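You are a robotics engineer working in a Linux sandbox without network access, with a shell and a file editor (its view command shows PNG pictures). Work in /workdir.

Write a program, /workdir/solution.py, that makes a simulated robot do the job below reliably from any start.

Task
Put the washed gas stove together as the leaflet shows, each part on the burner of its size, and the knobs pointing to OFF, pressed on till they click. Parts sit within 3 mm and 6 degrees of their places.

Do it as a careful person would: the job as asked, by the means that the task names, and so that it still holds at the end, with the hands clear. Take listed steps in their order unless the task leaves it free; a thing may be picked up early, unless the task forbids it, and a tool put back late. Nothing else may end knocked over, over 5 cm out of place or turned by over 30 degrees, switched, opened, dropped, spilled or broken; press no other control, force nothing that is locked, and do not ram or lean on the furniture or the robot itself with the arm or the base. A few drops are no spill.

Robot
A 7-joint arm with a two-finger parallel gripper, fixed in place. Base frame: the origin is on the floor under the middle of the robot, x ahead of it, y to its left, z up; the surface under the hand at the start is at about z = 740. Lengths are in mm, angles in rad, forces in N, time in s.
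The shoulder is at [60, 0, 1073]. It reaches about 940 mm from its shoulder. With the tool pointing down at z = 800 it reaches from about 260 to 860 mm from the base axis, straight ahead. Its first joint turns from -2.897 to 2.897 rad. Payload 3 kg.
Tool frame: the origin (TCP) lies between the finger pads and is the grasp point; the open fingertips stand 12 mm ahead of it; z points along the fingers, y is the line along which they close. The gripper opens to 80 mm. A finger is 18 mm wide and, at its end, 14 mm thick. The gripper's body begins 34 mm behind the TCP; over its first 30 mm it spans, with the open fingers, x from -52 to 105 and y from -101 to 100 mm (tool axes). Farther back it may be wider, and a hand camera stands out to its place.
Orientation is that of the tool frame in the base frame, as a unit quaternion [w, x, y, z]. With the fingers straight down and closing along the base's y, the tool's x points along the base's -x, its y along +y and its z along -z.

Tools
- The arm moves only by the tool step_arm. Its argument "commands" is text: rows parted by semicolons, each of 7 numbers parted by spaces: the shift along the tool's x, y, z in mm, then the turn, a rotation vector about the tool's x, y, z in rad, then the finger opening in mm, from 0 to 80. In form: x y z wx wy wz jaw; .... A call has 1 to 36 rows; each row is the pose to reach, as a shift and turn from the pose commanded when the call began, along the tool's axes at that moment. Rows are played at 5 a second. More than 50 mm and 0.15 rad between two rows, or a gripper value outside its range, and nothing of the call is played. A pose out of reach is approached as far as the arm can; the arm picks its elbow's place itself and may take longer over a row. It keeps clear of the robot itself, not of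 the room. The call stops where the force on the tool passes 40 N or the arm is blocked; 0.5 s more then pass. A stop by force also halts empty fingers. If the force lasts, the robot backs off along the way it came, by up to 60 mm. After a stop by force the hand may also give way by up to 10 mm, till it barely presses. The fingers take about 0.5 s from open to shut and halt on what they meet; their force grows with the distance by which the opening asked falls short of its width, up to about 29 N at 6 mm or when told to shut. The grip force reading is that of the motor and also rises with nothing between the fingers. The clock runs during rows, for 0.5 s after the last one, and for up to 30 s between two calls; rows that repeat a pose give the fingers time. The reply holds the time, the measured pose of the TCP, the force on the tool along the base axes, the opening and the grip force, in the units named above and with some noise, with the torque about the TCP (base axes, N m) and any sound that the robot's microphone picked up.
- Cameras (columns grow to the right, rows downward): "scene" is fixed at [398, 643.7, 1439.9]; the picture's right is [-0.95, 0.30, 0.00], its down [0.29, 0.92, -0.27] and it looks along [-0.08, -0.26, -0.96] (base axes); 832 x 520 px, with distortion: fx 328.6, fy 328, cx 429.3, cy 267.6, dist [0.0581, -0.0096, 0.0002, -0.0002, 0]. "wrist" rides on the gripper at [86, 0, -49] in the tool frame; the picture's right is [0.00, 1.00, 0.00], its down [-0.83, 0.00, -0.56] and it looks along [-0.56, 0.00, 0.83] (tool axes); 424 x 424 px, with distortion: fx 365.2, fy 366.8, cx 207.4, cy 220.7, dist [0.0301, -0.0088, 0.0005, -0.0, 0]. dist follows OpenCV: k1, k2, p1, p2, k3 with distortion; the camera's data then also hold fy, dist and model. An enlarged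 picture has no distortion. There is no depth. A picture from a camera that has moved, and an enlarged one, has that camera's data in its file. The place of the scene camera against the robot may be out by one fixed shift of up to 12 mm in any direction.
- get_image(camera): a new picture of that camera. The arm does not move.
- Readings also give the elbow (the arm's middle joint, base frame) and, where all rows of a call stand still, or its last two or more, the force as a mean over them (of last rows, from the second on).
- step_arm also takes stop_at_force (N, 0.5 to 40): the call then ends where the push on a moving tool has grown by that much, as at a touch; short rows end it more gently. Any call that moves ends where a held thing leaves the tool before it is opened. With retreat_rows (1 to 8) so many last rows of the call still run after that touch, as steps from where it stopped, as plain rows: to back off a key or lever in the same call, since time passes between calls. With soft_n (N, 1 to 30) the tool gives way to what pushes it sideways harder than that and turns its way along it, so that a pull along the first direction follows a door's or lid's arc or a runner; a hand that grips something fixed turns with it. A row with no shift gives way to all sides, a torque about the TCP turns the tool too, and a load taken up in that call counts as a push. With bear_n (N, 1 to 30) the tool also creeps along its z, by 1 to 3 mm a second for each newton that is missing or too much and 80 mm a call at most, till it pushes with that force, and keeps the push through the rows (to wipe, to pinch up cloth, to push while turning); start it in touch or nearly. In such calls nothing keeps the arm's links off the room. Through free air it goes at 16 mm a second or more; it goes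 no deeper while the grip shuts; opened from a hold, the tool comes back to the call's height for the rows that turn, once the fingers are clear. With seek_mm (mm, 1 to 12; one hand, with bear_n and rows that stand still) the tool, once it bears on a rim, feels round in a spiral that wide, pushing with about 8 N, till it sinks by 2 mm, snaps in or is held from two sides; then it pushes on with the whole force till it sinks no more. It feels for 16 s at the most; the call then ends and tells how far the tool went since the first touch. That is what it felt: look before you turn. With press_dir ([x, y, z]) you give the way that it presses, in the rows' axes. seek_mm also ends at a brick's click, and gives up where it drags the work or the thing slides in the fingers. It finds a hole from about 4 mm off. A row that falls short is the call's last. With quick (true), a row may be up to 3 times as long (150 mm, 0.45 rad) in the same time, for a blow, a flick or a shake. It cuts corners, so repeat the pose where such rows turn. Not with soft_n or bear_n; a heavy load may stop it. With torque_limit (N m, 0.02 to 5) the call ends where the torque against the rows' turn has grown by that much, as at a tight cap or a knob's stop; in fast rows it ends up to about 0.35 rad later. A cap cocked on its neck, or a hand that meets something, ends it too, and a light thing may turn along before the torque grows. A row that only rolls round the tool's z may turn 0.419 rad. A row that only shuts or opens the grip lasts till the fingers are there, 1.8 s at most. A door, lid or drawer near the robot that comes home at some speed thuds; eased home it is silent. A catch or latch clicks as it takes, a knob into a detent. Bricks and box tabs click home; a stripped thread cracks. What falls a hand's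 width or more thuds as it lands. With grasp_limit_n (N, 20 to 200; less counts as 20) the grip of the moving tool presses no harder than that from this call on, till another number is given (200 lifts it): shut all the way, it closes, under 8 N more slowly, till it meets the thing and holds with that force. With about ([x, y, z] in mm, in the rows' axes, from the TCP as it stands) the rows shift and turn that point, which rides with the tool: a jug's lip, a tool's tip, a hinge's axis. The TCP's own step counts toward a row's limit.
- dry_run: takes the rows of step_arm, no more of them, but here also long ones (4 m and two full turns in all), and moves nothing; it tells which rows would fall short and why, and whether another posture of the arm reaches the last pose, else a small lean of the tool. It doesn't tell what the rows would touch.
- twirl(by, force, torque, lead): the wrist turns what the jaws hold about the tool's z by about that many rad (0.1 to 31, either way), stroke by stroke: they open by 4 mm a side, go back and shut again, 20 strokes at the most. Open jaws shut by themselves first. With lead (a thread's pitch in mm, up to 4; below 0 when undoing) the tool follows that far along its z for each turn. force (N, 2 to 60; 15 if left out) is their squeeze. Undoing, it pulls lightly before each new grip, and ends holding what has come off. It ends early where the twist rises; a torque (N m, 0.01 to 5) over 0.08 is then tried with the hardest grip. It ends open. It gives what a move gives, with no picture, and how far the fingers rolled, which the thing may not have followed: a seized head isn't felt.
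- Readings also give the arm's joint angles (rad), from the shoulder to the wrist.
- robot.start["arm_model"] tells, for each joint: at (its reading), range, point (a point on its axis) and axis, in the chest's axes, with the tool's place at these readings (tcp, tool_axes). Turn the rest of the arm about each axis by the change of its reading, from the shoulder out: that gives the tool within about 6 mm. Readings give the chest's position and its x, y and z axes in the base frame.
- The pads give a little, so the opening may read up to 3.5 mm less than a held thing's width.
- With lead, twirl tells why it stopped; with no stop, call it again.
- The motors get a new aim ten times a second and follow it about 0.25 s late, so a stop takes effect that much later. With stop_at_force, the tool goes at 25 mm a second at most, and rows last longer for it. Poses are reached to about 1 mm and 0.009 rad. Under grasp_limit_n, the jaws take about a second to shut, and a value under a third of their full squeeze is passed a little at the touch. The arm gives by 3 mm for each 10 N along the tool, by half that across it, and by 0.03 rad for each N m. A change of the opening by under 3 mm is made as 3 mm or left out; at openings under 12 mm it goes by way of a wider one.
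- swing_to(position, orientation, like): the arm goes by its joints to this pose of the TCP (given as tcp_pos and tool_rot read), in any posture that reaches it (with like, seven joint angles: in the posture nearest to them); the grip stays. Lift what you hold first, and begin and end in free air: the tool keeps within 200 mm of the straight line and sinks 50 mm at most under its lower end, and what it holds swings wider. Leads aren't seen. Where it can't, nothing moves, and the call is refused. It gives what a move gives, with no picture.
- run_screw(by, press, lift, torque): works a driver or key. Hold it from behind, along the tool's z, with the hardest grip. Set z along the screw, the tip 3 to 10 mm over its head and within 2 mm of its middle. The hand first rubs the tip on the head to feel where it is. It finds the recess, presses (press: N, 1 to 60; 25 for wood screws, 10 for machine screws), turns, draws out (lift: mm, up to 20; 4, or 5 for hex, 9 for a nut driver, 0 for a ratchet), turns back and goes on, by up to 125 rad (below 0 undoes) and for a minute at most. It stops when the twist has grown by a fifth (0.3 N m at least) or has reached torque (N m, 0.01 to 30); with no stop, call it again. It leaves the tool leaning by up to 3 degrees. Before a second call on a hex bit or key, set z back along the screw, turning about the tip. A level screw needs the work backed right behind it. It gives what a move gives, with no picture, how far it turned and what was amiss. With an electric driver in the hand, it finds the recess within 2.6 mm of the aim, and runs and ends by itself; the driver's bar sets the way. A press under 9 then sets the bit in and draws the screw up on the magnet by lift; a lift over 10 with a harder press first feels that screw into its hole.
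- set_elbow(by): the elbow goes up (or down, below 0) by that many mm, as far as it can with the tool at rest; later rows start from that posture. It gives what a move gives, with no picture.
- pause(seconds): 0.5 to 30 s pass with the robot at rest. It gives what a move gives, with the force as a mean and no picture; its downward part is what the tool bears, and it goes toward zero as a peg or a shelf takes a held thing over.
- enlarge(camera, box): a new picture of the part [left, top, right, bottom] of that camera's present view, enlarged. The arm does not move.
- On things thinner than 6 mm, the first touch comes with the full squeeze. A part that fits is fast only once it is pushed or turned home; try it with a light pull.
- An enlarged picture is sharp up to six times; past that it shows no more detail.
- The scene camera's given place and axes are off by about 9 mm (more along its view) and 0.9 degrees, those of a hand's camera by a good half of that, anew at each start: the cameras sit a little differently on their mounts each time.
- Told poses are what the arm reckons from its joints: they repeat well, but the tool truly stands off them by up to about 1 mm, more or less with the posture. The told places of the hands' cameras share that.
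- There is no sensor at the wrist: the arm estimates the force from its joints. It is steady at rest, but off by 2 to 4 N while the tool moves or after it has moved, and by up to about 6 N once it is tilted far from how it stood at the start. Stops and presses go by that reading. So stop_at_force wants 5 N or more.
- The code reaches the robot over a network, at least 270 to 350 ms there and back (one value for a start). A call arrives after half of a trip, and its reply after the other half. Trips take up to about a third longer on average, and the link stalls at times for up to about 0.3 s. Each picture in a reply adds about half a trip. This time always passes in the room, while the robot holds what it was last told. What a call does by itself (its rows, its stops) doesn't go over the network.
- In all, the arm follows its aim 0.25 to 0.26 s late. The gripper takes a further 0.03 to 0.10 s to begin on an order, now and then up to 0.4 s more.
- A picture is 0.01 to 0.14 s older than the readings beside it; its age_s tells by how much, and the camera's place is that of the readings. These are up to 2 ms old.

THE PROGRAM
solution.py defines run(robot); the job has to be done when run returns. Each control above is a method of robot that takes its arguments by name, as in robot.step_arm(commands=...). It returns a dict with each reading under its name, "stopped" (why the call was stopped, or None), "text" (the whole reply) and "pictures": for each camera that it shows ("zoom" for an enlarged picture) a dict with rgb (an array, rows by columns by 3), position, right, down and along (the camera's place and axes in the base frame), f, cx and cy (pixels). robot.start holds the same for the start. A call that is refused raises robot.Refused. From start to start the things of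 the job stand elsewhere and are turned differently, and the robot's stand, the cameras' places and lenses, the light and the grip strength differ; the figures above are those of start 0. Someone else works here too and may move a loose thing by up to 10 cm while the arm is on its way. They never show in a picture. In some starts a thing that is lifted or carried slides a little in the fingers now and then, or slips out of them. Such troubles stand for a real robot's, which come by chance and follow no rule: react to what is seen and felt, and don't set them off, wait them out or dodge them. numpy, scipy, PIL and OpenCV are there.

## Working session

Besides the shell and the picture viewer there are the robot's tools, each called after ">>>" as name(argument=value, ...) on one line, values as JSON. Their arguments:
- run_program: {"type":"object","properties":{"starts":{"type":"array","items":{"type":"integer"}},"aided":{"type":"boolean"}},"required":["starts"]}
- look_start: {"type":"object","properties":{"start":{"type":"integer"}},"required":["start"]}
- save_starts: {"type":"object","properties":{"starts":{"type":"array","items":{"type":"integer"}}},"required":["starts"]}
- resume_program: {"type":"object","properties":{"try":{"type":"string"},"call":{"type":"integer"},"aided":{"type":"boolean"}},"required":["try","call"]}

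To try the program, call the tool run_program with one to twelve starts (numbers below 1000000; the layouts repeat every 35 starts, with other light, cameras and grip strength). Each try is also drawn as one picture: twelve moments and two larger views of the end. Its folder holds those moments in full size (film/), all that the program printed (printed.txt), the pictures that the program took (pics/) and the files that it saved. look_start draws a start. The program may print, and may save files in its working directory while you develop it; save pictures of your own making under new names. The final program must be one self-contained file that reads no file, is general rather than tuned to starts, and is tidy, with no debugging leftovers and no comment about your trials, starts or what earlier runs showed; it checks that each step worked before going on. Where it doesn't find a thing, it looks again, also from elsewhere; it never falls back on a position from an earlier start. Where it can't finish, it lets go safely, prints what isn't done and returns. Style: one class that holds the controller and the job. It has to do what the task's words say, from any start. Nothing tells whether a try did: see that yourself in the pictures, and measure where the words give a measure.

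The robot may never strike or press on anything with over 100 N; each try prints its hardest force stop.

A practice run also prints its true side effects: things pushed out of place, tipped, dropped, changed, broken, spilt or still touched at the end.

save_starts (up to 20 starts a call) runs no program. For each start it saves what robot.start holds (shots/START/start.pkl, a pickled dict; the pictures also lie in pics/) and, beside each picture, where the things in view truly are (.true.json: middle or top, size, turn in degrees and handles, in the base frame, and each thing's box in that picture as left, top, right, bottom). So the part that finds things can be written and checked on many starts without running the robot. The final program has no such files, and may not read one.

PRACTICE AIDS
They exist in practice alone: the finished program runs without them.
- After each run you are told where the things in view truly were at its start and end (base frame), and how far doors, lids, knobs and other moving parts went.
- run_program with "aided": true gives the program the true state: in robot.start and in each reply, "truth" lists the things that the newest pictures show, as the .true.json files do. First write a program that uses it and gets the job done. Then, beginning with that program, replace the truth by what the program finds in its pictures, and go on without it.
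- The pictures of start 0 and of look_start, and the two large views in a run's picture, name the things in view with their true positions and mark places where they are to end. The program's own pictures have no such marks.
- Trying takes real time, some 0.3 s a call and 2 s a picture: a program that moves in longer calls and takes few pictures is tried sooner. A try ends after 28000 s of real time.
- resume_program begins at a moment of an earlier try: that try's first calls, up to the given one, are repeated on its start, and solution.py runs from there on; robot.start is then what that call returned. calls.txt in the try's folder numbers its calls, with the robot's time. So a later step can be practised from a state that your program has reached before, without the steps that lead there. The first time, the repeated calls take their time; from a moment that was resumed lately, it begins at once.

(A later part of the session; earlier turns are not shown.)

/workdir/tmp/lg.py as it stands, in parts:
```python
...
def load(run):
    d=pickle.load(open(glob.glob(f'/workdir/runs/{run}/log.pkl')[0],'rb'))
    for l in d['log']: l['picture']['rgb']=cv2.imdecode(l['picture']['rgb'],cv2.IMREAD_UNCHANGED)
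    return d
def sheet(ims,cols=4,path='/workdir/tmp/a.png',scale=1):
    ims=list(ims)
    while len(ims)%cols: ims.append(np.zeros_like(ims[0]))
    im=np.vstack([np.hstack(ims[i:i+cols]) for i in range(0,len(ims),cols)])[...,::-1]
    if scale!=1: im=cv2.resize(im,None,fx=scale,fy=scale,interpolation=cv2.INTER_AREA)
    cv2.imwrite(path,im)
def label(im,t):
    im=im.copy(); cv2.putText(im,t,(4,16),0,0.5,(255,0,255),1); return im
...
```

>>> run_program(starts=[100,101,102,103,104,105,106,107,108,109])

```text
start 100: the program ran to its end; ended at 977 s after 376 calls; force stops 0; side effects: none; picture: runs/025_start100/film.png
truly, at the start (base frame, mm): gas stove middle [417.0, 389.0, 782.0], turned -45.0 degrees; large drip dish middle [839.0, 52.0, 754.0], turned -45.0 degrees; large burner crown middle [223.0, 760.0, 758.0], turned -45.0 degrees; large burner cap middle [732.0, 117.0, 755.0], turned -45.0 degrees; pan support middle [-21.0, 700.0, 775.0], turned -45.0 degrees; small drip dish middle [730.0, -58.0, 754.0], turned -45.0 degrees; small burner crown middle [32.0, 583.0, 758.0], turned -45.0 degrees; small burner cap middle [712.0, 221.0, 755.0], turned 35.0 degrees; pan support middle [156.0, 643.0, 775.0], turned -30.0 degrees; medium drip dish middle [593.0, 55.0, 754.0], turned 168.0 degrees; medium burner crown middle [93.0, 525.0, 758.0], turned -45.0 degrees; medium burner cap middle [658.0, 177.0, 755.0], turned -45.0 degrees; pan support middle [99.0, 820.0, 775.0], turned -15.0 degrees; stove knob middle [286.0, 721.0, 761.0], turned 13.0 degrees; stove knob middle [852.0, 254.0, 758.0], turned 104.0 degrees; stove knob middle [782.0, 290.0, 761.0], turned 103.0 degrees
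truly, at the end (base frame, mm): gas stove middle [417.0, 389.0, 782.0], turned -45.0 degrees; large drip dish middle [315.0, 529.0, 812.0], turned 54.0 degrees; large burner crown middle [315.0, 528.0, 826.0], turned -87.0 degrees; large burner cap middle [314.0, 528.0, 837.0], turned -75.0 degrees; pan support middle [316.0, 528.0, 833.0], turned -135.0 degrees; small drip dish middle [435.0, 408.0, 812.0], turned 18.0 degrees; small burner crown middle [436.0, 407.0, 826.0], turned 15.0 degrees; small burner cap middle [436.0, 408.0, 837.0], turned -10.0 degrees; pan support middle [557.0, 288.0, 833.0], turned -136.0 degrees; medium drip dish middle [556.0, 289.0, 812.0], turned 174.0 degrees; medium burner crown middle [557.0, 287.0, 826.0], turned -150.0 degrees; medium burner cap middle [556.0, 287.0, 837.0], turned -46.0 degrees; pan support middle [436.0, 409.0, 833.0], turned 46.0 degrees; stove knob middle [464.0, 195.0, 823.0], turned -45.0 degrees; stove knob middle [344.0, 315.0, 823.0], turned -45.0 degrees; stove knob middle [223.0, 436.0, 823.0], turned -45.0 degrees
The stove is put together.

start 101: the program ran to its end; ended at 852 s after 321 calls; force stops 0; side effects: none; picture: runs/025_start101/film.png
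truly, at the start (base frame, mm): gas stove middle [520.0, 30.0, 782.0], turned -90.0 degrees; large drip dish middle [580.0, -507.0, 754.0], turned -90.0 degrees; large burner crown middle [645.0, 430.0, 758.0], turned -90.0 degrees; large burner cap middle [550.0, -385.0, 755.0], turned -90.0 degrees; pan support middle [430.0, 560.0, 775.0], turned -90.0 degrees; small drip dish middle [404.0, -509.0, 754.0], turned 0.0 degrees; small burner crown middle [376.0, 420.0, 758.0], turned -97.0 degrees; small burner cap middle [620.0, -300.0, 755.0], turned -90.0 degrees; pan support middle [515.0, 395.0, 775.0], turned -75.0 degrees; medium drip dish middle [420.0, -345.0, 754.0], turned -90.0 degrees; medium burner crown middle [387.0, 355.0, 758.0], turned -90.0 degrees; medium burner cap middle [540.0, -290.0, 755.0], turned -90.0 degrees; pan support middle [600.0, 560.0, 775.0], turned -60.0 degrees; stove knob middle [640.0, 345.0, 761.0], turned -90.0 degrees; stove knob middle [692.0, -413.0, 761.0], turned -177.0 degrees; stove knob middle [702.0, -478.0, 761.0], turned -138.0 degrees
truly, at the end (base frame, mm): gas stove middle [520.0, 30.0, 782.0], turned -90.0 degrees; large drip dish middle [546.0, 200.0, 812.0], turned 16.0 degrees; large burner crown middle [547.0, 200.0, 826.0], turned -45.0 degrees; large burner cap middle [547.0, 200.0, 837.0], turned -180.0 degrees; pan support middle [546.0, 30.0, 833.0], turned 0.0 degrees; small drip dish middle [546.0, 30.0, 812.0], turned 100.0 degrees; small burner crown middle [546.0, 29.0, 826.0], turned 173.0 degrees; small burner cap middle [546.0, 29.0, 837.0], turned -75.0 degrees; pan support middle [545.0, -140.0, 833.0], turned -90.0 degrees; medium drip dish middle [547.0, -139.0, 812.0], turned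 -72.0 degrees; medium burner crown middle [546.0, -141.0, 826.0], turned 180.0 degrees; medium burner cap middle [546.0, -140.0, 837.0], turned -75.0 degrees; pan support middle [546.0, 200.0, 833.0], turned 1.0 degrees; stove knob middle [416.0, 200.0, 823.0], turned -90.0 degrees; stove knob middle [416.0, -140.0, 823.0], turned -90.0 degrees; stove knob middle [416.0, 30.0, 823.0], turned -90.0 degrees
The stove is put together.

start 102: the program ran to its end; ended at 950 s after 360 calls; force stops 0; side effects: none; picture: runs/025_start102/film.png
truly, at the start (base frame, mm): gas stove middle [417.0, 389.0, 782.0], turned -45.0 degrees; large drip dish middle [839.0, 52.0, 754.0], turned -45.0 degrees; large burner crown middle [223.0, 760.0, 758.0], turned -45.0 degrees; large burner cap middle [732.0, 117.0, 755.0], turned -45.0 degrees; pan support middle [-21.0, 700.0, 775.0], turned -45.0 degrees; small drip dish middle [730.0, -58.0, 754.0], turned -45.0 degrees; small burner crown middle [32.0, 583.0, 758.0], turned -45.0 degrees; small burner cap middle [733.0, 217.0, 755.0], turned -138.0 degrees; pan support middle [156.0, 643.0, 775.0], turned -30.0 degrees; medium drip dish middle [595.0, 59.0, 754.0], turned -60.0 degrees; medium burner crown middle [82.0, 505.0, 758.0], turned -122.0 degrees; medium burner cap middle [658.0, 177.0, 755.0], turned -45.0 degrees; pan support middle [99.0, 820.0, 775.0], turned -15.0 degrees; stove knob middle [279.0, 697.0, 761.0], turned -45.0 degrees; stove knob middle [901.0, 170.0, 761.0], turned 59.0 degrees; stove knob middle [802.0, 253.0, 761.0], turned -112.0 degrees
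truly, at the end (base frame, mm): gas stove middle [417.0, 389.0, 782.0], turned -45.0 degrees; large drip dish middle [315.0, 528.0, 812.0], turned -129.0 degrees; large burner crown middle [315.0, 528.0, 826.0], turned -104.0 degrees; large burner cap middle [314.0, 528.0, 837.0], turned -75.0 degrees; pan support middle [436.0, 408.0, 833.0], turned -135.0 degrees; small drip dish middle [436.0, 408.0, 812.0], turned -49.0 degrees; small burner crown middle [436.0, 408.0, 826.0], turned 0.0 degrees; small burner cap middle [436.0, 407.0, 837.0], turned 176.0 degrees; pan support middle [557.0, 287.0, 833.0], turned -135.0 degrees; medium drip dish middle [555.0, 288.0, 812.0], turned -96.0 degrees; medium burner crown middle [556.0, 287.0, 826.0], turned 103.0 degrees; medium burner cap middle [556.0, 287.0, 837.0], turned -90.0 degrees; pan support middle [315.0, 528.0, 833.0], turned 45.0 degrees; stove knob middle [464.0, 195.0, 823.0], turned -45.0 degrees; stove knob middle [223.0, 436.0, 823.0], turned -45.0 degrees; stove knob middle [344.0, 315.0, 823.0], turned -45.0 degrees
The stove is put together.

start 103: the program ran to its end; ended at 915 s after 332 calls; force stops 0; side effects: none; picture: runs/025_start103/film.png
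truly, at the start (base frame, mm): gas stove middle [488.0, 248.0, 782.0], turned -45.0 degrees; large drip dish middle [910.0, -90.0, 754.0], turned -45.0 degrees; large burner crown middle [293.0, 619.0, 758.0], turned -45.0 degrees; large burner cap middle [803.0, -25.0, 755.0], turned -45.0 degrees; pan support middle [49.0, 559.0, 775.0], turned -45.0 degrees; small drip dish middle [790.0, -199.0, 754.0], turned -46.0 degrees; small burner crown middle [123.0, 423.0, 758.0], turned -58.0 degrees; small burner cap middle [792.0, 85.0, 755.0], turned -45.0 degrees; pan support middle [226.0, 502.0, 775.0], turned -30.0 degrees; medium drip dish middle [682.0, -88.0, 754.0], turned -45.0 degrees; medium burner crown middle [161.0, 358.0, 758.0], turned 33.0 degrees; medium burner cap middle [726.0, 49.0, 755.0], turned -56.0 degrees; pan support middle [170.0, 679.0, 775.0], turned -15.0 degrees; stove knob middle [357.0, 571.0, 761.0], turned 175.0 degrees; stove knob middle [818.0, 188.0, 759.0], turned -57.0 degrees; stove knob middle [901.0, 130.0, 759.0], turned -117.0 degrees
truly, at the end (base frame, mm): gas stove middle [488.0, 248.0, 782.0], turned -45.0 degrees; large drip dish middle [386.0, 386.0, 812.0], turned -144.0 degrees; large burner crown middle [387.0, 386.0, 826.0], turned -90.0 degrees; large burner cap middle [386.0, 386.0, 837.0], turned 12.0 degrees; pan support middle [507.0, 266.0, 833.0], turned -135.0 degrees; small drip dish middle [507.0, 266.0, 812.0], turned -81.0 degrees; small burner crown middle [506.0, 266.0, 826.0], turned -129.0 degrees; small burner cap middle [506.0, 266.0, 837.0], turned -90.0 degrees; pan support middle [626.0, 146.0, 833.0], turned -135.0 degrees; medium drip dish middle [626.0, 146.0, 812.0], turned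 -90.0 degrees; medium burner crown middle [626.0, 146.0, 826.0], turned 19.0 degrees; medium burner cap middle [626.0, 146.0, 837.0], turned -100.0 degrees; pan support middle [386.0, 386.0, 833.0], turned 46.0 degrees; stove knob middle [294.0, 294.0, 823.0], turned -45.0 degrees; stove knob middle [414.0, 174.0, 823.0], turned -45.0 degrees; stove knob middle [535.0, 54.0, 823.0], turned -45.0 degrees
The stove is put together.

start 104: the program ran to its end; ended at 1062 s after 391 calls; force stops 0; side effects: none; picture: runs/025_start104/film.png
truly, at the start (base frame, mm): gas stove middle [427.0, 392.0, 782.0], turned -45.0 degrees; large drip dish middle [839.0, 52.0, 754.0], turned -45.0 degrees; large burner crown middle [223.0, 760.0, 758.0], turned -45.0 degrees; large burner cap middle [732.0, 117.0, 755.0], turned -45.0 degrees; pan support middle [-21.0, 700.0, 775.0], turned -45.0 degrees; small drip dish middle [730.0, -58.0, 754.0], turned -45.0 degrees; small burner crown middle [32.0, 583.0, 758.0], turned -45.0 degrees; small burner cap middle [703.0, 229.0, 755.0], turned 125.0 degrees; pan support middle [156.0, 643.0, 775.0], turned -30.0 degrees; medium drip dish middle [597.0, 71.0, 754.0], turned -140.0 degrees; medium burner crown middle [76.0, 504.0, 758.0], turned -113.0 degrees; medium burner cap middle [658.0, 177.0, 755.0], turned -45.0 degrees; pan support middle [99.0, 820.0, 775.0], turned -15.0 degrees; stove knob middle [279.0, 697.0, 761.0], turned -45.0 degrees; stove knob middle [793.0, 262.0, 761.0], turned 105.0 degrees; stove knob middle [833.0, 215.0, 761.0], turned -39.0 degrees
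truly, at the end (base frame, mm): gas stove middle [427.0, 392.0, 782.0], turned -45.0 degrees; large drip dish middle [326.0, 531.0, 812.0], turned 81.0 degrees; large burner crown middle [326.0, 532.0, 826.0], turned -101.0 degrees; large burner cap middle [326.0, 532.0, 837.0], turned -44.0 degrees; pan support middle [447.0, 410.0, 833.0], turned -135.0 degrees; small drip dish middle [446.0, 411.0, 812.0], turned 8.0 degrees; small burner crown middle [446.0, 410.0, 826.0], turned 29.0 degrees; small burner cap middle [446.0, 410.0, 837.0], turned 95.0 degrees; pan support middle [565.0, 289.0, 833.0], turned -135.0 degrees; medium drip dish middle [566.0, 289.0, 812.0], turned -138.0 degrees; medium burner crown middle [565.0, 289.0, 826.0], turned -102.0 degrees; medium burner cap middle [565.0, 289.0, 837.0], turned -76.0 degrees; pan support middle [326.0, 531.0, 833.0], turned 45.0 degrees; stove knob middle [353.0, 319.0, 823.0], turned -45.0 degrees; stove knob middle [234.0, 440.0, 823.0], turned -46.0 degrees; stove knob middle [472.0, 198.0, 823.0], turned -45.0 degrees
The stove is put together.

start 105: the program ran to its end; ended at 1015 s after 383 calls; force stops 0; side effects: none; picture: runs/025_start105/film.png
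truly, at the start (base frame, mm): gas stove middle [417.0, 389.0, 782.0], turned -45.0 degrees; large drip dish middle [833.0, 43.0, 754.0], turned -46.0 degrees; large burner crown middle [223.0, 760.0, 758.0], turned -45.0 degrees; large burner cap middle [727.0, 110.0, 755.0], turned -46.0 degrees; pan support middle [-21.0, 700.0, 775.0], turned -45.0 degrees; small drip dish middle [722.0, -65.0, 754.0], turned -46.0 degrees; small burner crown middle [32.0, 583.0, 758.0], turned -45.0 degrees; small burner cap middle [718.0, 219.0, 755.0], turned -46.0 degrees; pan support middle [155.0, 643.0, 775.0], turned -30.0 degrees; medium drip dish middle [579.0, 63.0, 754.0], turned -50.0 degrees; medium burner crown middle [93.0, 525.0, 758.0], turned -45.0 degrees; medium burner cap middle [643.0, 163.0, 755.0], turned 121.0 degrees; pan support middle [99.0, 820.0, 775.0], turned -15.0 degrees; stove knob middle [279.0, 697.0, 761.0], turned -45.0 degrees; stove knob middle [763.0, 277.0, 761.0], turned -127.0 degrees; stove knob middle [791.0, 194.0, 761.0], turned -26.0 degrees
truly, at the end (base frame, mm): gas stove middle [417.0, 389.0, 782.0], turned -45.0 degrees; large drip dish middle [315.0, 529.0, 812.0], turned 54.0 degrees; large burner crown middle [316.0, 528.0, 826.0], turned -86.0 degrees; large burner cap middle [316.0, 528.0, 837.0], turned -91.0 degrees; pan support middle [436.0, 408.0, 833.0], turned -135.0 degrees; small drip dish middle [437.0, 407.0, 812.0], turned -95.0 degrees; small burner crown middle [436.0, 407.0, 826.0], turned -1.0 degrees; small burner cap middle [436.0, 407.0, 843.0], turned -166.0 degrees; pan support middle [557.0, 288.0, 833.0], turned -135.0 degrees; medium drip dish middle [556.0, 288.0, 812.0], turned -105.0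 degrees; medium burner crown middle [556.0, 287.0, 826.0], turned -150.0 degrees; medium burner cap middle [556.0, 288.0, 837.0], turned 121.0 degrees; pan support middle [315.0, 528.0, 833.0], turned 45.0 degrees; stove knob middle [344.0, 315.0, 823.0], turned -45.0 degrees; stove knob middle [464.0, 195.0, 823.0], turned -45.0 degrees; stove knob middle [223.0, 436.0, 823.0], turned -45.0 degrees
The stove is put together.

start 106: the program ran to its end; ended at 925 s after 346 calls; force stops 0; side effects: none; picture: runs/025_start106/film.png
truly, at the start (base frame, mm): gas stove middle [434.0, 400.0, 782.0], turned -44.0 degrees; large drip dish middle [839.0, 52.0, 754.0], turned -45.0 degrees; large burner crown middle [223.0, 760.0, 758.0], turned -45.0 degrees; large burner cap middle [732.0, 117.0, 755.0], turned -45.0 degrees; pan support middle [-21.0, 700.0, 775.0], turned -45.0 degrees; small drip dish middle [722.0, -78.0, 754.0], turned -111.0 degrees; small burner crown middle [10.0, 572.0, 758.0], turned 58.0 degrees; small burner cap middle [721.0, 226.0, 755.0], turned -45.0 degrees; pan support middle [155.0, 643.0, 775.0], turned -30.0 degrees; medium drip dish middle [612.0, 53.0, 754.0], turned -45.0 degrees; medium burner crown middle [93.0, 525.0, 758.0], turned -45.0 degrees; medium burner cap middle [658.0, 177.0, 755.0], turned -45.0 degrees; pan support middle [99.0, 820.0, 775.0], turned -15.0 degrees; stove knob middle [279.0, 697.0, 761.0], turned -45.0 degrees; stove knob middle [776.0, 299.0, 761.0], turned 45.0 degrees; stove knob middle [862.0, 210.0, 761.0], turned 118.0 degrees
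truly, at the end (base frame, mm): gas stove middle [434.0, 400.0, 782.0], turned -44.0 degrees; large drip dish middle [331.0, 538.0, 812.0], turned 91.0 degrees; large burner crown middle [331.0, 537.0, 826.0], turned -134.0 degrees; large burner cap middle [330.0, 538.0, 837.0], turned -45.0 degrees; pan support middle [330.0, 537.0, 833.0], turned -135.0 degrees; small drip dish middle [451.0, 419.0, 812.0], turned -65.0 degrees; small burner crown middle [452.0, 419.0, 826.0], turned 134.0 degrees; small burner cap middle [452.0, 419.0, 837.0], turned -89.0 degrees; pan support middle [574.0, 300.0, 833.0], turned -135.0 degrees; medium drip dish middle [574.0, 300.0, 812.0], turned -98.0 degrees; medium burner crown middle [574.0, 299.0, 826.0], turned -150.0 degrees; medium burner cap middle [574.0, 299.0, 837.0], turned -89.0 degrees; pan support middle [452.0, 418.0, 833.0], turned 46.0 degrees; stove knob middle [482.0, 207.0, 823.0], turned -44.0 degrees; stove knob middle [361.0, 325.0, 823.0], turned -44.0 degrees; stove knob middle [239.0, 444.0, 823.0], turned -44.0 degrees
The stove is put together.

start 107: the program ran to its end; ended at 862 s after 325 calls; force stops 0; side effects: none; picture: runs/025_start107/film.png
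truly, at the start (base frame, mm): gas stove middle [417.0, 318.0, 782.0], turned -45.0 degrees; large drip dish middle [839.0, -19.0, 754.0], turned -45.0 degrees; large burner crown middle [223.0, 689.0, 758.0], turned -45.0 degrees; large burner cap middle [732.0, 46.0, 755.0], turned -45.0 degrees; pan support middle [-21.0, 629.0, 775.0], turned -45.0 degrees; small drip dish middle [730.0, -129.0, 754.0], turned -45.0 degrees; small burner crown middle [32.0, 485.0, 758.0], turned -126.0 degrees; small burner cap middle [721.0, 156.0, 755.0], turned -45.0 degrees; pan support middle [155.0, 573.0, 775.0], turned -30.0 degrees; medium drip dish middle [612.0, -18.0, 754.0], turned -45.0 degrees; medium burner crown middle [93.0, 454.0, 758.0], turned -45.0 degrees; medium burner cap middle [658.0, 106.0, 755.0], turned -45.0 degrees; pan support middle [99.0, 750.0, 775.0], turned -15.0 degrees; stove knob middle [279.0, 626.0, 761.0], turned -45.0 degrees; stove knob middle [797.0, 94.0, 761.0], turned -68.0 degrees; stove knob middle [843.0, 185.0, 760.0], turned -104.0 degrees
truly, at the end (base frame, mm): gas stove middle [417.0, 319.0, 782.0], turned -45.0 degrees; large drip dish middle [315.0, 458.0, 812.0], turned 54.0 degrees; large burner crown middle [316.0, 457.0, 826.0], turned -58.0 degrees; large burner cap middle [317.0, 456.0, 837.0], turned 15.0 degrees; pan support middle [434.0, 336.0, 833.0], turned -134.0 degrees; small drip dish middle [436.0, 337.0, 812.0], turned -12.0 degrees; small burner crown middle [436.0, 336.0, 826.0], turned 101.0 degrees; small burner cap middle [436.0, 336.0, 837.0], turned -75.0 degrees; pan support middle [556.0, 217.0, 833.0], turned -134.0 degrees; medium drip dish middle [556.0, 216.0, 812.0], turned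 -42.0 degrees; medium burner crown middle [556.0, 217.0, 826.0], turned -120.0 degrees; medium burner cap middle [556.0, 216.0, 837.0], turned -90.0 degrees; pan support middle [315.0, 457.0, 833.0], turned 45.0 degrees; stove knob middle [344.0, 245.0, 823.0], turned -45.0 degrees; stove knob middle [224.0, 366.0, 823.0], turned -45.0 degrees; stove knob middle [464.0, 125.0, 823.0], turned -45.0 degrees
The stove is put together.

start 108: the program ran to its end; ended at 861 s after 326 calls; force stops 0; side effects: none; picture: runs/025_start108/film.png
truly, at the start (base frame, mm): gas stove middle [413.0, 308.0, 782.0], turned -44.0 degrees; large drip dish middle [839.0, -19.0, 754.0], turned -45.0 degrees; large burner crown middle [225.0, 690.0, 758.0], turned -45.0 degrees; large burner cap middle [732.0, 46.0, 755.0], turned -45.0 degrees; pan support middle [-19.0, 629.0, 775.0], turned -45.0 degrees; small drip dish middle [728.0, -144.0, 754.0], turned -62.0 degrees; small burner crown middle [5.0, 479.0, 754.0], turned -8.0 degrees; small burner cap middle [721.0, 156.0, 755.0], turned -45.0 degrees; pan support middle [158.0, 573.0, 775.0], turned -30.0 degrees; medium drip dish middle [612.0, -18.0, 754.0], turned -45.0 degrees; medium burner crown middle [97.0, 454.0, 758.0], turned -45.0 degrees; medium burner cap middle [658.0, 106.0, 755.0], turned -45.0 degrees; pan support middle [101.0, 750.0, 775.0], turned -15.0 degrees; stove knob middle [282.0, 627.0, 761.0], turned -45.0 degrees; stove knob middle [863.0, 144.0, 761.0], turned -7.0 degrees; stove knob middle [788.0, 192.0, 761.0], turned -125.0 degrees
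truly, at the end (base frame, mm): gas stove middle [413.0, 308.0, 782.0], turned -44.0 degrees; large drip dish middle [311.0, 445.0, 812.0], turned -143.0 degrees; large burner crown middle [310.0, 445.0, 826.0], turned -89.0 degrees; large burner cap middle [310.0, 445.0, 837.0], turned -75.0 degrees; pan support middle [432.0, 327.0, 833.0], turned -134.0 degrees; small drip dish middle [431.0, 327.0, 812.0], turned 40.0 degrees; small burner crown middle [430.0, 327.0, 826.0], turned -56.0 degrees; small burner cap middle [431.0, 326.0, 837.0], turned -89.0 degrees; pan support middle [553.0, 207.0, 833.0], turned -134.0 degrees; medium drip dish middle [553.0, 208.0, 812.0], turned -41.0 degrees; medium burner crown middle [553.0, 208.0, 826.0], turned -89.0 degrees; medium burner cap middle [553.0, 208.0, 837.0], turned -75.0 degrees; pan support middle [310.0, 446.0, 833.0], turned 46.0 degrees; stove knob middle [462.0, 115.0, 823.0], turned -44.0 degrees; stove knob middle [340.0, 234.0, 823.0], turned -45.0 degrees; stove knob middle [219.0, 353.0, 823.0], turned -44.0 degrees
The stove is put together.

start 109: the program ran to its end; ended at 923 s after 353 calls; force stops 0; side effects: none; picture: runs/025_start109/film.png
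truly, at the start (base frame, mm): gas stove middle [417.0, 318.0, 782.0], turned -45.0 degrees; large drip dish middle [839.0, -19.0, 754.0], turned -45.0 degrees; large burner crown middle [219.0, 682.0, 758.0], turned -46.0 degrees; large burner cap middle [732.0, 46.0, 755.0], turned -45.0 degrees; pan support middle [-25.0, 626.0, 775.0], turned -46.0 degrees; small drip dish middle [730.0, -129.0, 754.0], turned -45.0 degrees; small burner crown middle [26.0, 508.0, 758.0], turned -46.0 degrees; small burner cap middle [721.0, 156.0, 755.0], turned -45.0 degrees; pan support middle [150.0, 566.0, 775.0], turned -31.0 degrees; medium drip dish middle [612.0, -18.0, 754.0], turned -45.0 degrees; medium burner crown middle [86.0, 449.0, 758.0], turned -46.0 degrees; medium burner cap middle [647.0, 118.0, 755.0], turned 53.0 degrees; pan support middle [97.0, 744.0, 775.0], turned -16.0 degrees; stove knob middle [275.0, 617.0, 761.0], turned -46.0 degrees; stove knob middle [777.0, 252.0, 759.0], turned -73.0 degrees; stove knob middle [916.0, 100.0, 761.0], turned -104.0 degrees
truly, at the end (base frame, mm): gas stove middle [417.0, 318.0, 782.0], turned -45.0 degrees; large drip dish middle [317.0, 457.0, 812.0], turned -159.0 degrees; large burner crown middle [315.0, 457.0, 826.0], turned -91.0 degrees; large burner cap middle [316.0, 458.0, 837.0], turned 15.0 degrees; pan support middle [315.0, 457.0, 833.0], turned -135.0 degrees; small drip dish middle [436.0, 337.0, 812.0], turned -102.0 degrees; small burner crown middle [435.0, 336.0, 826.0], turned -121.0 degrees; small burner cap middle [436.0, 337.0, 837.0], turned -75.0 degrees; pan support middle [556.0, 216.0, 833.0], turned -135.0 degrees; medium drip dish middle [557.0, 217.0, 812.0], turned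 -57.0 degrees; medium burner crown middle [556.0, 216.0, 826.0], turned -121.0 degrees; medium burner cap middle [556.0, 216.0, 837.0], turned 23.0 degrees; pan support middle [436.0, 337.0, 833.0], turned 45.0 degrees; stove knob middle [344.0, 245.0, 823.0], turned -45.0 degrees; stove knob middle [223.0, 365.0, 823.0], turned -45.0 degrees; stove knob middle [464.0, 125.0, 823.0], turned -45.0 degrees
The stove is put together.
```

```bash
cd /workdir && cmp solution.py tmp/final_v1.py && ls runs/025_start105 runs/025_start105/film && ls runs/025_start105/pics | wc -l && ls runs/025_start105/pics | grep png | tr '\n' ' ' | cut -c1-2200; echo; cat runs/025_start105/printed.txt; grep -c . runs/025_start105/calls.txt; cat tmp/lg.py
```

```text
runs/025_start105:
calls.txt
film
film.png
pics
printed.txt
solution.py

runs/025_start105/film:
00_0s.png
01_30s.png
02_72s.png
03_98s.png
04_184s.png
05_230s.png
06_321s.png
07_402s.png
08_567s.png
09_706s.png
10_928s.png
11_1015s.png
258
000_scene.png 000_wrist.png 002_wrist.png 005_wrist.png 007_wrist.png 010_wrist.png 014_wrist.png 016_wrist.png 019_wrist.png 024_wrist.png 026_wrist.png 029_wrist.png 031_wrist.png 034_wrist.png 036_wrist.png 039_wrist.png 042_wrist.png 044_wrist.png 051_wrist.png 053_wrist.png 056_wrist.png 058_wrist.png 061_wrist.png 063_wrist.png 066_wrist.png 068_wrist.png 071_wrist.png 074_wrist.png 076_wrist.png 081_wrist.png 084_wrist.png 090_wrist.png 093_wrist.png 095_wrist.png 100_wrist.png 103_wrist.png 109_wrist.png 112_wrist.png 114_wrist.png 119_wrist.png 121_wrist.png 127_wrist.png 129_wrist.png 132_wrist.png 137_wrist.png 139_wrist.png 145_wrist.png 147_wrist.png 149_wrist.png 154_wrist.png 156_wrist.png 162_wrist.png 164_wrist.png 166_wrist.png 171_wrist.png 173_wrist.png 179_wrist.png 181_wrist.png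 184_wrist.png 188_wrist.png 190_wrist.png 196_wrist.png 198_wrist.png 200_wrist.png 205_wrist.png 210_wrist.png 212_wrist.png 215_wrist.png 217_wrist.png 221_wrist.png 223_wrist.png 229_wrist.png 232_wrist.png 234_wrist.png 239_wrist.png 241_wrist.png 245_wrist.png 251_wrist.png 254_wrist.png 256_wrist.png 260_wrist.png 263_wrist.png 268_wrist.png 273_wrist.png 275_wrist.png 280_wrist.png 282_wrist.png 287_wrist.png 290_wrist.png 292_wrist.png 296_wrist.png 298_wrist.png 304_wrist.png 306_wrist.png 308_wrist.png 312_wrist.png 314_wrist.png 326_wrist.png 328_wrist.png 330_wrist.png 334_wrist.png 337_wrist.png 349_wrist.png 351_wrist.png 353_wrist.png 358_wrist.png 360_wrist.png 371_wrist.png 373_wrist.png 375_wrist.png 378_wrist.png 380_wrist.png 382_wrist.png 384_wrist.png 388_wrist.png 390_wrist.png 397_wrist.png 399_wrist.png 403_wrist.png 405_wrist.png 410_wrist.png 412_wrist.png 414_wrist.png 419_wrist.png 421_wrist.png 426_wrist.png 428_wrist.png 430_wrist.png 432_wrist.png 

The stove is put together.
383
import pickle,cv2,numpy as np,sys,glob
def load(run):
    d=pickle.load(open(glob.glob(f'/workdir/runs/{run}/log.pkl')[0],'rb'))
    for l in d['log']: l['picture']['rgb']=cv2.imdecode(l['picture']['rgb'],cv2.IMREAD_UNCHANGED)
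    return d
def sheet(ims,cols=4,path='/workdir/tmp/a.png',scale=1):
    ims=list(ims)
    while len(ims)%cols: ims.append(np.zeros_like(ims[0]))
    im=np.vstack([np.hstack(ims[i:i+cols]) for i in range(0,len(ims),cols)])[...,::-1]
    if scale!=1: im=cv2.resize(im,None,fx=scale,fy=scale,interpolation=cv2.INTER_AREA)
    cv2.imwrite(path,im)
def label(im,t):
    im=im.copy(); cv2.putText(im,t,(4,16),0,0.5,(255,0,255),1); return im
if __name__=='__main__':
    d=load(sys.argv[1]); L=d['log']; idx=eval(sys.argv[2])
    sheet([label(L[i]['picture']['rgb'],f"{i%len(L)} {L[i]['tag'][:40]}") for i in idx],int(sys.argv[3]) if len(sys.argv)>3 else 4,scale=float(sys.argv[4]) if len(sys.argv)>4 else 1)
```

View /workdir/runs/025_start105/film.png

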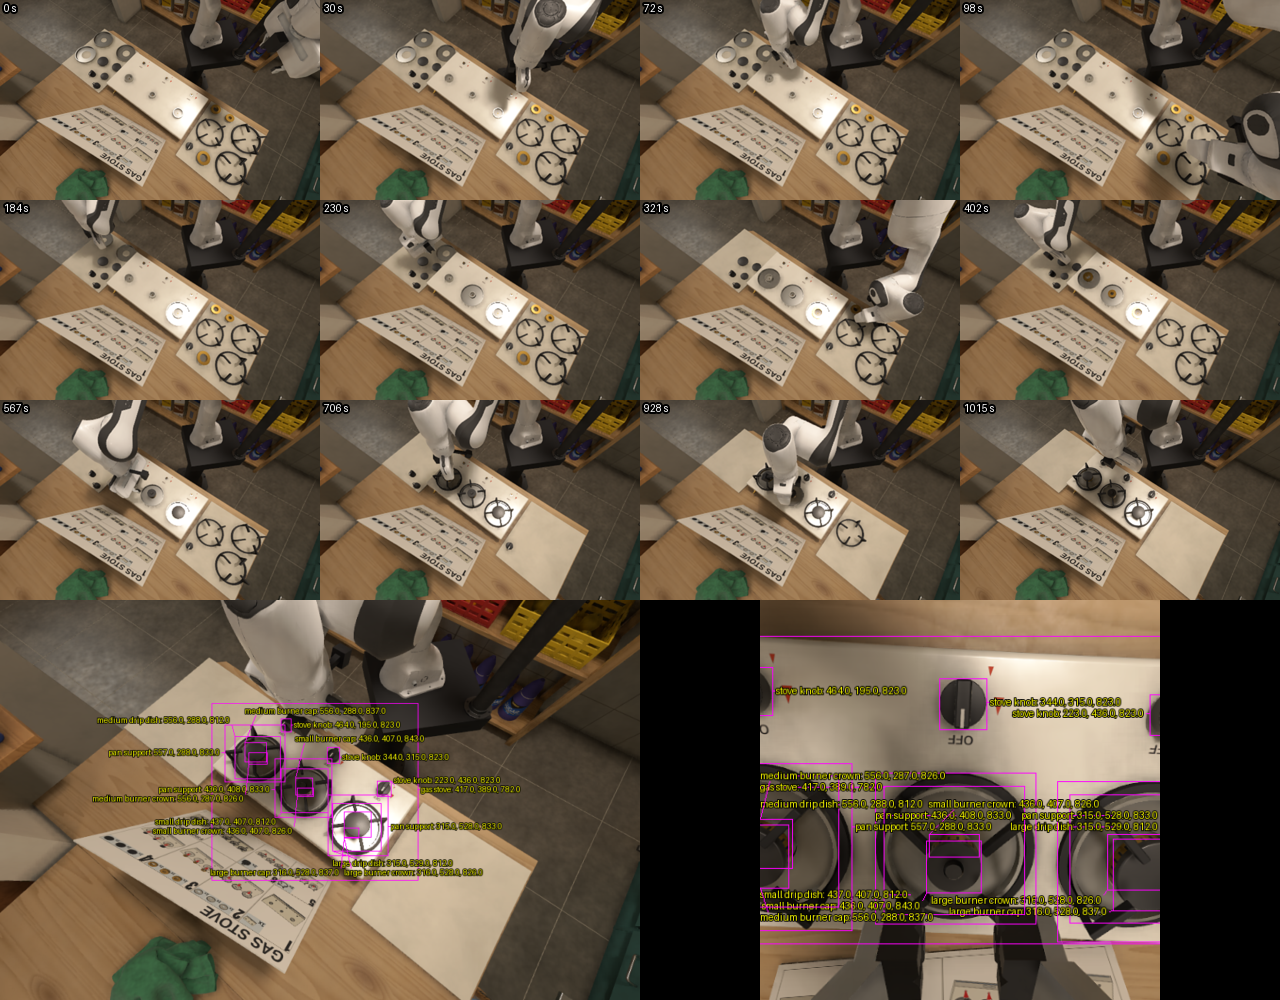

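```bash
cd /workdir && python - <<'E'
import cv2, numpy as np, sys
sys.path.insert(0,'tmp')
from lg import sheet, label
ids=[200,205,210,212,215,217,221,223,229,232,234,239,241,245,251,254,256,260,263,268]
sheet([label(cv2.imread(f'runs/025_start105/pics/{i:03d}_wrist.png')[...,::-1],str(i)) for i in ids],5,scale=0.75)
E
```

```text
(no output)
```

View /workdir/tmp/a.png

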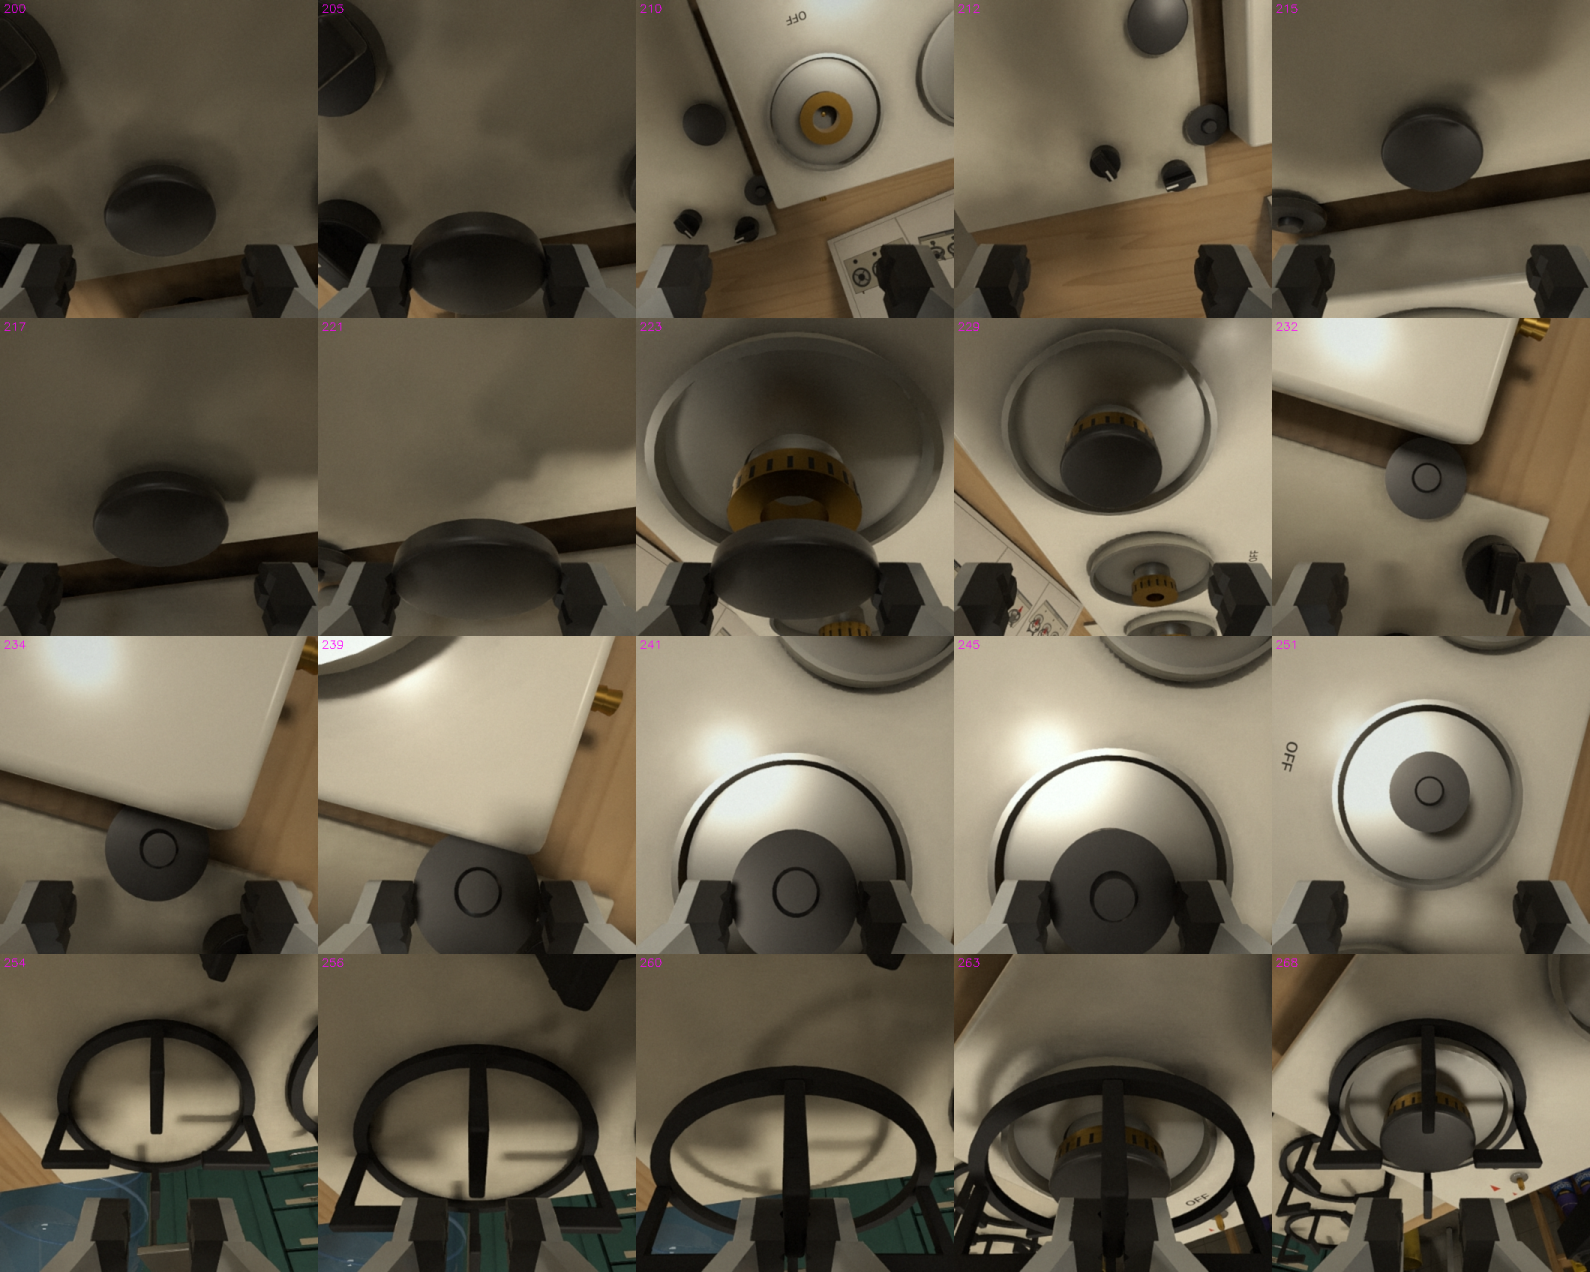

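```bash
cd /workdir && python - <<'E'
import glob, re, os
n=0
for f in sorted(glob.glob('runs/0[12]*/diag.txt')):
    L=open(f).read().splitlines(); cur=''
    if not any('SEATED' in l for l in L): continue
    n+=1
    for i,l in enumerate(L):
        if l.startswith('=='): cur=l[3:].split('[')[0]
        if l.strip().startswith('load') and ' False ' in l:
            fo=[x for x in L[i-4:i] if 'found' in x]
            pr=[x for x in L[max(0,i-8):i] if 'left the' in x or 'heard' in x or 'leaves' in x]
            print(f[5:-9], cur, '|', fo[-1][7:90] if fo else '', '|', pr[-1][4:].split("[")[0][:30] if pr else '', pr[-1][-20:] if pr else '', 'thud' if any('thud' in x for x in pr) else '')
print(n)
E
sed -n 186,196p runs/025_start105/calls.txt; ls runs/025_start105/pics/205*; python -c "
import json; d=json.load(open('/workdir/runs/025_start105/pics/205_wrist.json')); print(d)" | cut -c1-500; cat tmp/t6.py | head -40; cat tmp/ed.py
```

```text
014_start16 large drip dish large  |  [531.  37. -58.] vs truth [ 0.7 -0.6  0.9] tilt 0.1/0 dyaw 0.0 |   
014_start16 large drip dish large  |  [534.  35. -58.] vs truth [ 0.2 -0.7  0.6] tilt 0.6/0 dyaw 0.0 |   
014_start16 small drip dish small  |  [ 535. -118.  -59.] vs truth [-0.8  0.5  0.5] tilt 3.2/0 dyaw 0.0 |   
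014_start16 small drip dish small  |  [ 535. -116.  -60.] vs truth [ 0.6  0.6 -0.5] tilt 3.3/0 dyaw 0.0 |   
014_start16 small drip dish small  |  [ 534. -119.  -58.] vs truth [ 0.8 -0.3  1.2] tilt 0.1/0 dyaw 0.0 |   
014_start16 small drip dish small  |  [ 529. -127.  -58.] vs truth [ 0.6 -0.8  1.4] tilt 0.1/0 dyaw 0.0 |   
014_start16 small drip dish small  |  [ 528. -129.  -58.] vs truth [-0.3 -0.6  1.1] tilt 0.3/0 dyaw 0.0 |   
014_start16 small drip dish small  |  [ 524. -137.  -58.] vs truth [ 0.6 -0.8  1.1] tilt 0.1/0 dyaw 0.0 |   
017_start19 small drip dish small  |  [515. -97. -58.] vs truth [0.9 0.6 0.5] tilt 0.2/0 dyaw 0.0 |   
017_start6 large drip dish large  |  [532.  36. -57.] vs truth [1.5 0.9 1.5] tilt 0.1/0 dyaw 0.0 |   
018_start1 medium burner crown medium  |  [-402. -161.  -59.] vs truth [ 0.3  0.6 -0.9] tilt 0.2/0 dyaw 0.0 |  140 take install  e'] [ 54. 584. 800.] 
018_start1 knob large  |  [291.  61. -58.] vs truth [ 0.8 -0.4  0.1] tilt 0.2/0 dyaw -1.0 |  263 travel put  e'] [670. 274. 904.] thud
018_start2 medium burner cap medium  |  [320.  -5. -59.] vs truth [ 1.7  1.3 -0.3] tilt 0.3/0 dyaw 0.0 |  185 travel put  e'] [657. 107. 847.] 
018_start2 pan support medium  |  [-373.  -34.  -58.] vs truth [ 0.  -0.3  0.1] tilt 0.3/0 dyaw 0.2 |  245 travel put  e'] [196. 584. 906.] 
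018_start2 knob large  |  [397.  72. -58.] vs truth [0.4 0.3 0.2] tilt 0.1/0 dyaw -0.4 |  275 travel put  e'] [714. 134. 903.] thud
018_start3 small burner cap small  |  [329.  81. -59.] vs truth [ 1.  -1.3  0.4] tilt 0.1/0 dyaw 0.0 |  159 travel put  e'] [720. 155. 842.] 
018_start7 large burner cap large  |  [415.   4. -59.] vs truth [-0.  -0.4  0.3] tilt 0.2/0 dyaw 0.0 |  145 take install   [ 498. -485.  781.] 
020_start12 pan support small  |  [-528. -118.  -58.] vs truth [ 0.1 -0.4  0.7] tilt 0.1/0 dyaw 0.1 |  216 take install  e'] [-22. 656. 834.] 
020_start12 knob medium  |  [426. 119. -59.] vs truth [0.  0.1 0.5] tilt 0.0/0 dyaw 1.6 |  335 travel carry  e'] [824. 191. 899.] thud
021_start23 large burner cap large  |  [410. -14. -59.] vs truth [ 1.  -0.3  0.2] tilt 0.3/0 dyaw 0.0 |  148 take install  e'] [716.  37. 801.] 
021_start24 large drip dish large  |  [510.  38. -58.] vs truth [-0.7  0.3  1.6] tilt 0.2/0 dyaw 0.0 |   
022_start51 pan support medium  |  [-355.  -20.  -58.] vs truth [-0.2 -0.2  0.8] tilt 0.2/0 dyaw -0.2 |  223 travel carry  e'] [233. 549. 902.] 
022_start66 medium burner cap medium  |  [321.  -6. -59.] vs truth [ 0.6 -0.7 -0.1] tilt 0.2/0 dyaw 0.0 |  188 travel carry   [ 539. -289.  864.] 
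022_start66 pan support large  |  [-529.   54.  -58.] vs truth [ 0.5 -0.3 -0.1] tilt 0.4/0 dyaw 0.1 |  217 take install  e'] [588. 518. 836.] 
41
186 503.9 s get_image
187 506.2 s step_arm
188 510.3 s step_arm
189 511.9 s step_arm
190 515.3 s step_arm
191 515.6 s get_image
192 525.1 s step_arm
193 526.2 s step_arm
194 526.5 s get_image
195 529.1 s step_arm
196 529.5 s get_image
runs/025_start105/pics/205_wrist.json
runs/025_start105/pics/205_wrist.png
{'position': [762.2, 145.8, 851.1], 'right': [-0.8671, -0.4981, 0.0021], 'down': [-0.4101, 0.7163, 0.5646], 'along': [-0.2828, 0.4887, -0.8254], 'f': 365.2, 'cx': 207.4, 'cy': 220.7, 'fy': 366.8, 'dist': [0.0301, -0.0088, 0.0005, -0.0, 0], 'model': 'radial', 'age_s': 0.028}
from off import *
def state(d,i):
    l=d['log'][i]; a=agent(d); a.stove=l['stove']; a.camera_error=l['error']; a.leaflet=l['leaflet']; a.parts=[SimpleNamespace(**{"tried":[],**p}) for p in l["parts"]]; a.tool=l['tool']
    a.held=None if l['held'] is None else a.parts[l['held']]
    return a,mkview(a,l),l
if __name__=='__main__':
    d=load(sys.argv[1]); ims=[]
    for i in eval(sys.argv[2]):
        a,v,l=state(d,i); n=d['log'][min(i+1,len(d['log'])-1)]
        if a.held: items=[(a.held,a.tool@n['parts'][l['held']]['in_hand'])]
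        else: items=[(p,p.pose) for p in (SimpleNamespace(**q) for q in n['parts']) if p.pose is not None and np.linalg.norm((p.pose-a.tool)[:3,3])<200]
        ims.append(label(overlay(a,v,items,1),f"{i} {l['tag'][:30]}"))
        if a.held: print(i,[(t['centre'],t['tilt']) for t in l['truth'] or [] if t['name'].endswith(a.name(a.held))],a.tool[:3,3],l['width'])
    sheet(ims,4)
def rep(p,old,new,n=1):
    p='/workdir/src/'+p; s=open(p).read(); assert s.count(old)>=1 and (n==0 or s.count(old)==n),(p,s.count(old),old); open(p,'w').write(s.replace(old,new))
def cut(p,a,b,new):
    p='/workdir/src/'+p; s=open(p).read(); i=s.index(a); j=len(s) if b is None else s.index(b,i); open(p,'w').write(s[:i]+new+s[j:])
```

```bash
cd /workdir && rm -rf src_bak_c5 && cp -r src src_bak_c5 && cat tmp/off.py && python - <<'E'
import pickle
d=pickle.load(open('/workdir/runs/022_start46/log.pkl','rb'))
print([t for t in d['log'][106]['truth'] if 'knob' in t['name']][:2])
E
grep -n "def " src/c_job.py | cut -c1-70 | tr '\n' ';' | cut -c1-1500
```

```text
import sys,time; sys.path.insert(0,'/workdir/tmp')
from lg import *
from sol import *
import sol
KIND={'drip dish':'drip dish','burner crown':'burner crown','burner cap':'burner cap','pan support':'pan support','stove knob':'knob'}
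HALF={'drip dish':6,'burner crown':10,'burner cap':7.5,'pan support':27,'knob':13.5}
class Rb: start=pickle.load(open('/workdir/shots/0/start.pkl','rb'))
def agent(d,l=None):
    a=StoveAssembler(Rb); a.stove=d['stove']; a.camera_error=d['error']; a.mount=d['log'][0]['mount']; a.leaflet=a.stove@shift(0,125,-66); return a
def mkview(a,l):
    a.width=l['width']; return a.view_of(l['picture'])
def tparts(truth):
    out=[]
    for t in truth:
        for k,v in KIND.items():
            if t['name'].endswith(k):
                size=t['name'].split()[0] if t['name']!=k else None
                pose=shift(*t['centre'])@turn(z=t['yaw']*DEG)@shift(z=-HALF[v])
                out.append(SimpleNamespace(kind=v,size=size,pose=pose,tilt=t['tilt'],t=t))
    return out
def alltruth(start):
    import json; return json.load(open(f'/workdir/shots/{start%35}/pics/000_scene.true.json'))['things']
def overlay(a,view,items,sc=2,crop=None):
    im=cv2.resize(view.rgb,None,fx=sc,fy=sc,interpolation=cv2.INTER_CUBIC)
    im[cv2.resize((~view.free).astype(np.uint8),None,fx=sc,fy=sc,interpolation=0)>0]//=2
    for part,pose in items:
        sh=a.shape(part); cam=np.linalg.inv(pose)@a.camera(view); sight=cam[:3,3]-sh.points
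        shown=sum(np.sum(f*sight,1)>0 for f in sh.faces); ok=(shown==1)|((shown==2)&(sh.styles>1))
        for u in a.project(view,cam,sh.points[ok]): cv2.circle(im,(int((u[0]+.5)*sc),int((u[1]+.5)*sc)),0 if sc<2 else 1,(0,255,0),-1)
    return im
def tilt(p): return np.degrees(np.arccos(min(1,p[2,2])))
def yawof(p): return np.degrees(np.arctan2(p[1,0]-p[0,1],p[0,0]+p[1,1]))
[{'name': 'stove knob', 'centre': [344.0, 245.0, 823.0], 'size': [36.0, 36.0, 27.0], 'yaw': -45.0, 'tilt': 0, 'foot_top_z': [809.0, 836.0]}, {'name': 'stove knob', 'centre': [904.0, 126.0, 759.0], 'size': [36.0, 36.0, 27.0], 'yaw': 120.0, 'tilt': 23, 'foot_top_z': [738.0, 780.0]}]
3:    def grips(self, part, for_pressing, finely):;33:    def plan(self, part, goals, for_pressing=False):;44:    def best_grip(self, part, grips, goals, maps):;65:    def choose_goal(self, start, grip, opening, goals, maps):;67:        def raised(pose):;78:    def seat(self, part, burner):;81:    def seats(self, part, burner):;86:    def misplacement(part, pose, goal):;95:    def approach(self, part, goals, for_pressing):;116:    def take(self, part, goals, for_pressing=False):;138:    def still_there(self, part):;145:    def creep(self, goal):;149:    def fingers_full(self):;152:    def let_go(self):;159:    def fit_in_hand(self, part, view):;177:    def check_load(self):;190:    def carry(self, goal):;200:    def lower(self, goal, engagement):;211:    def put(self, goal, engagement):;228:    def put_back(self):;237:    def press(self):;247:    def heard_click(self):;251:    def is_seated(self, part, burner, view, allowed):;270:    def loose_parts(self, but=None):;273:    def blockers(self, part, burner):;281:    def free_spots(self, part):;291:    def set_aside(self, part):;299:    def effort(self, part, goals, for_pressing=False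):;303:    def make_room(self, part, goals):;314:    def rescue_knobs(self):;329:    def install(self, part, burner):;355:    def name(part):;358:    def install_all(self):;371:    def inspect(self):;381:    def assemble(self):;391:    def run(self):;403:def run(robot):;
```

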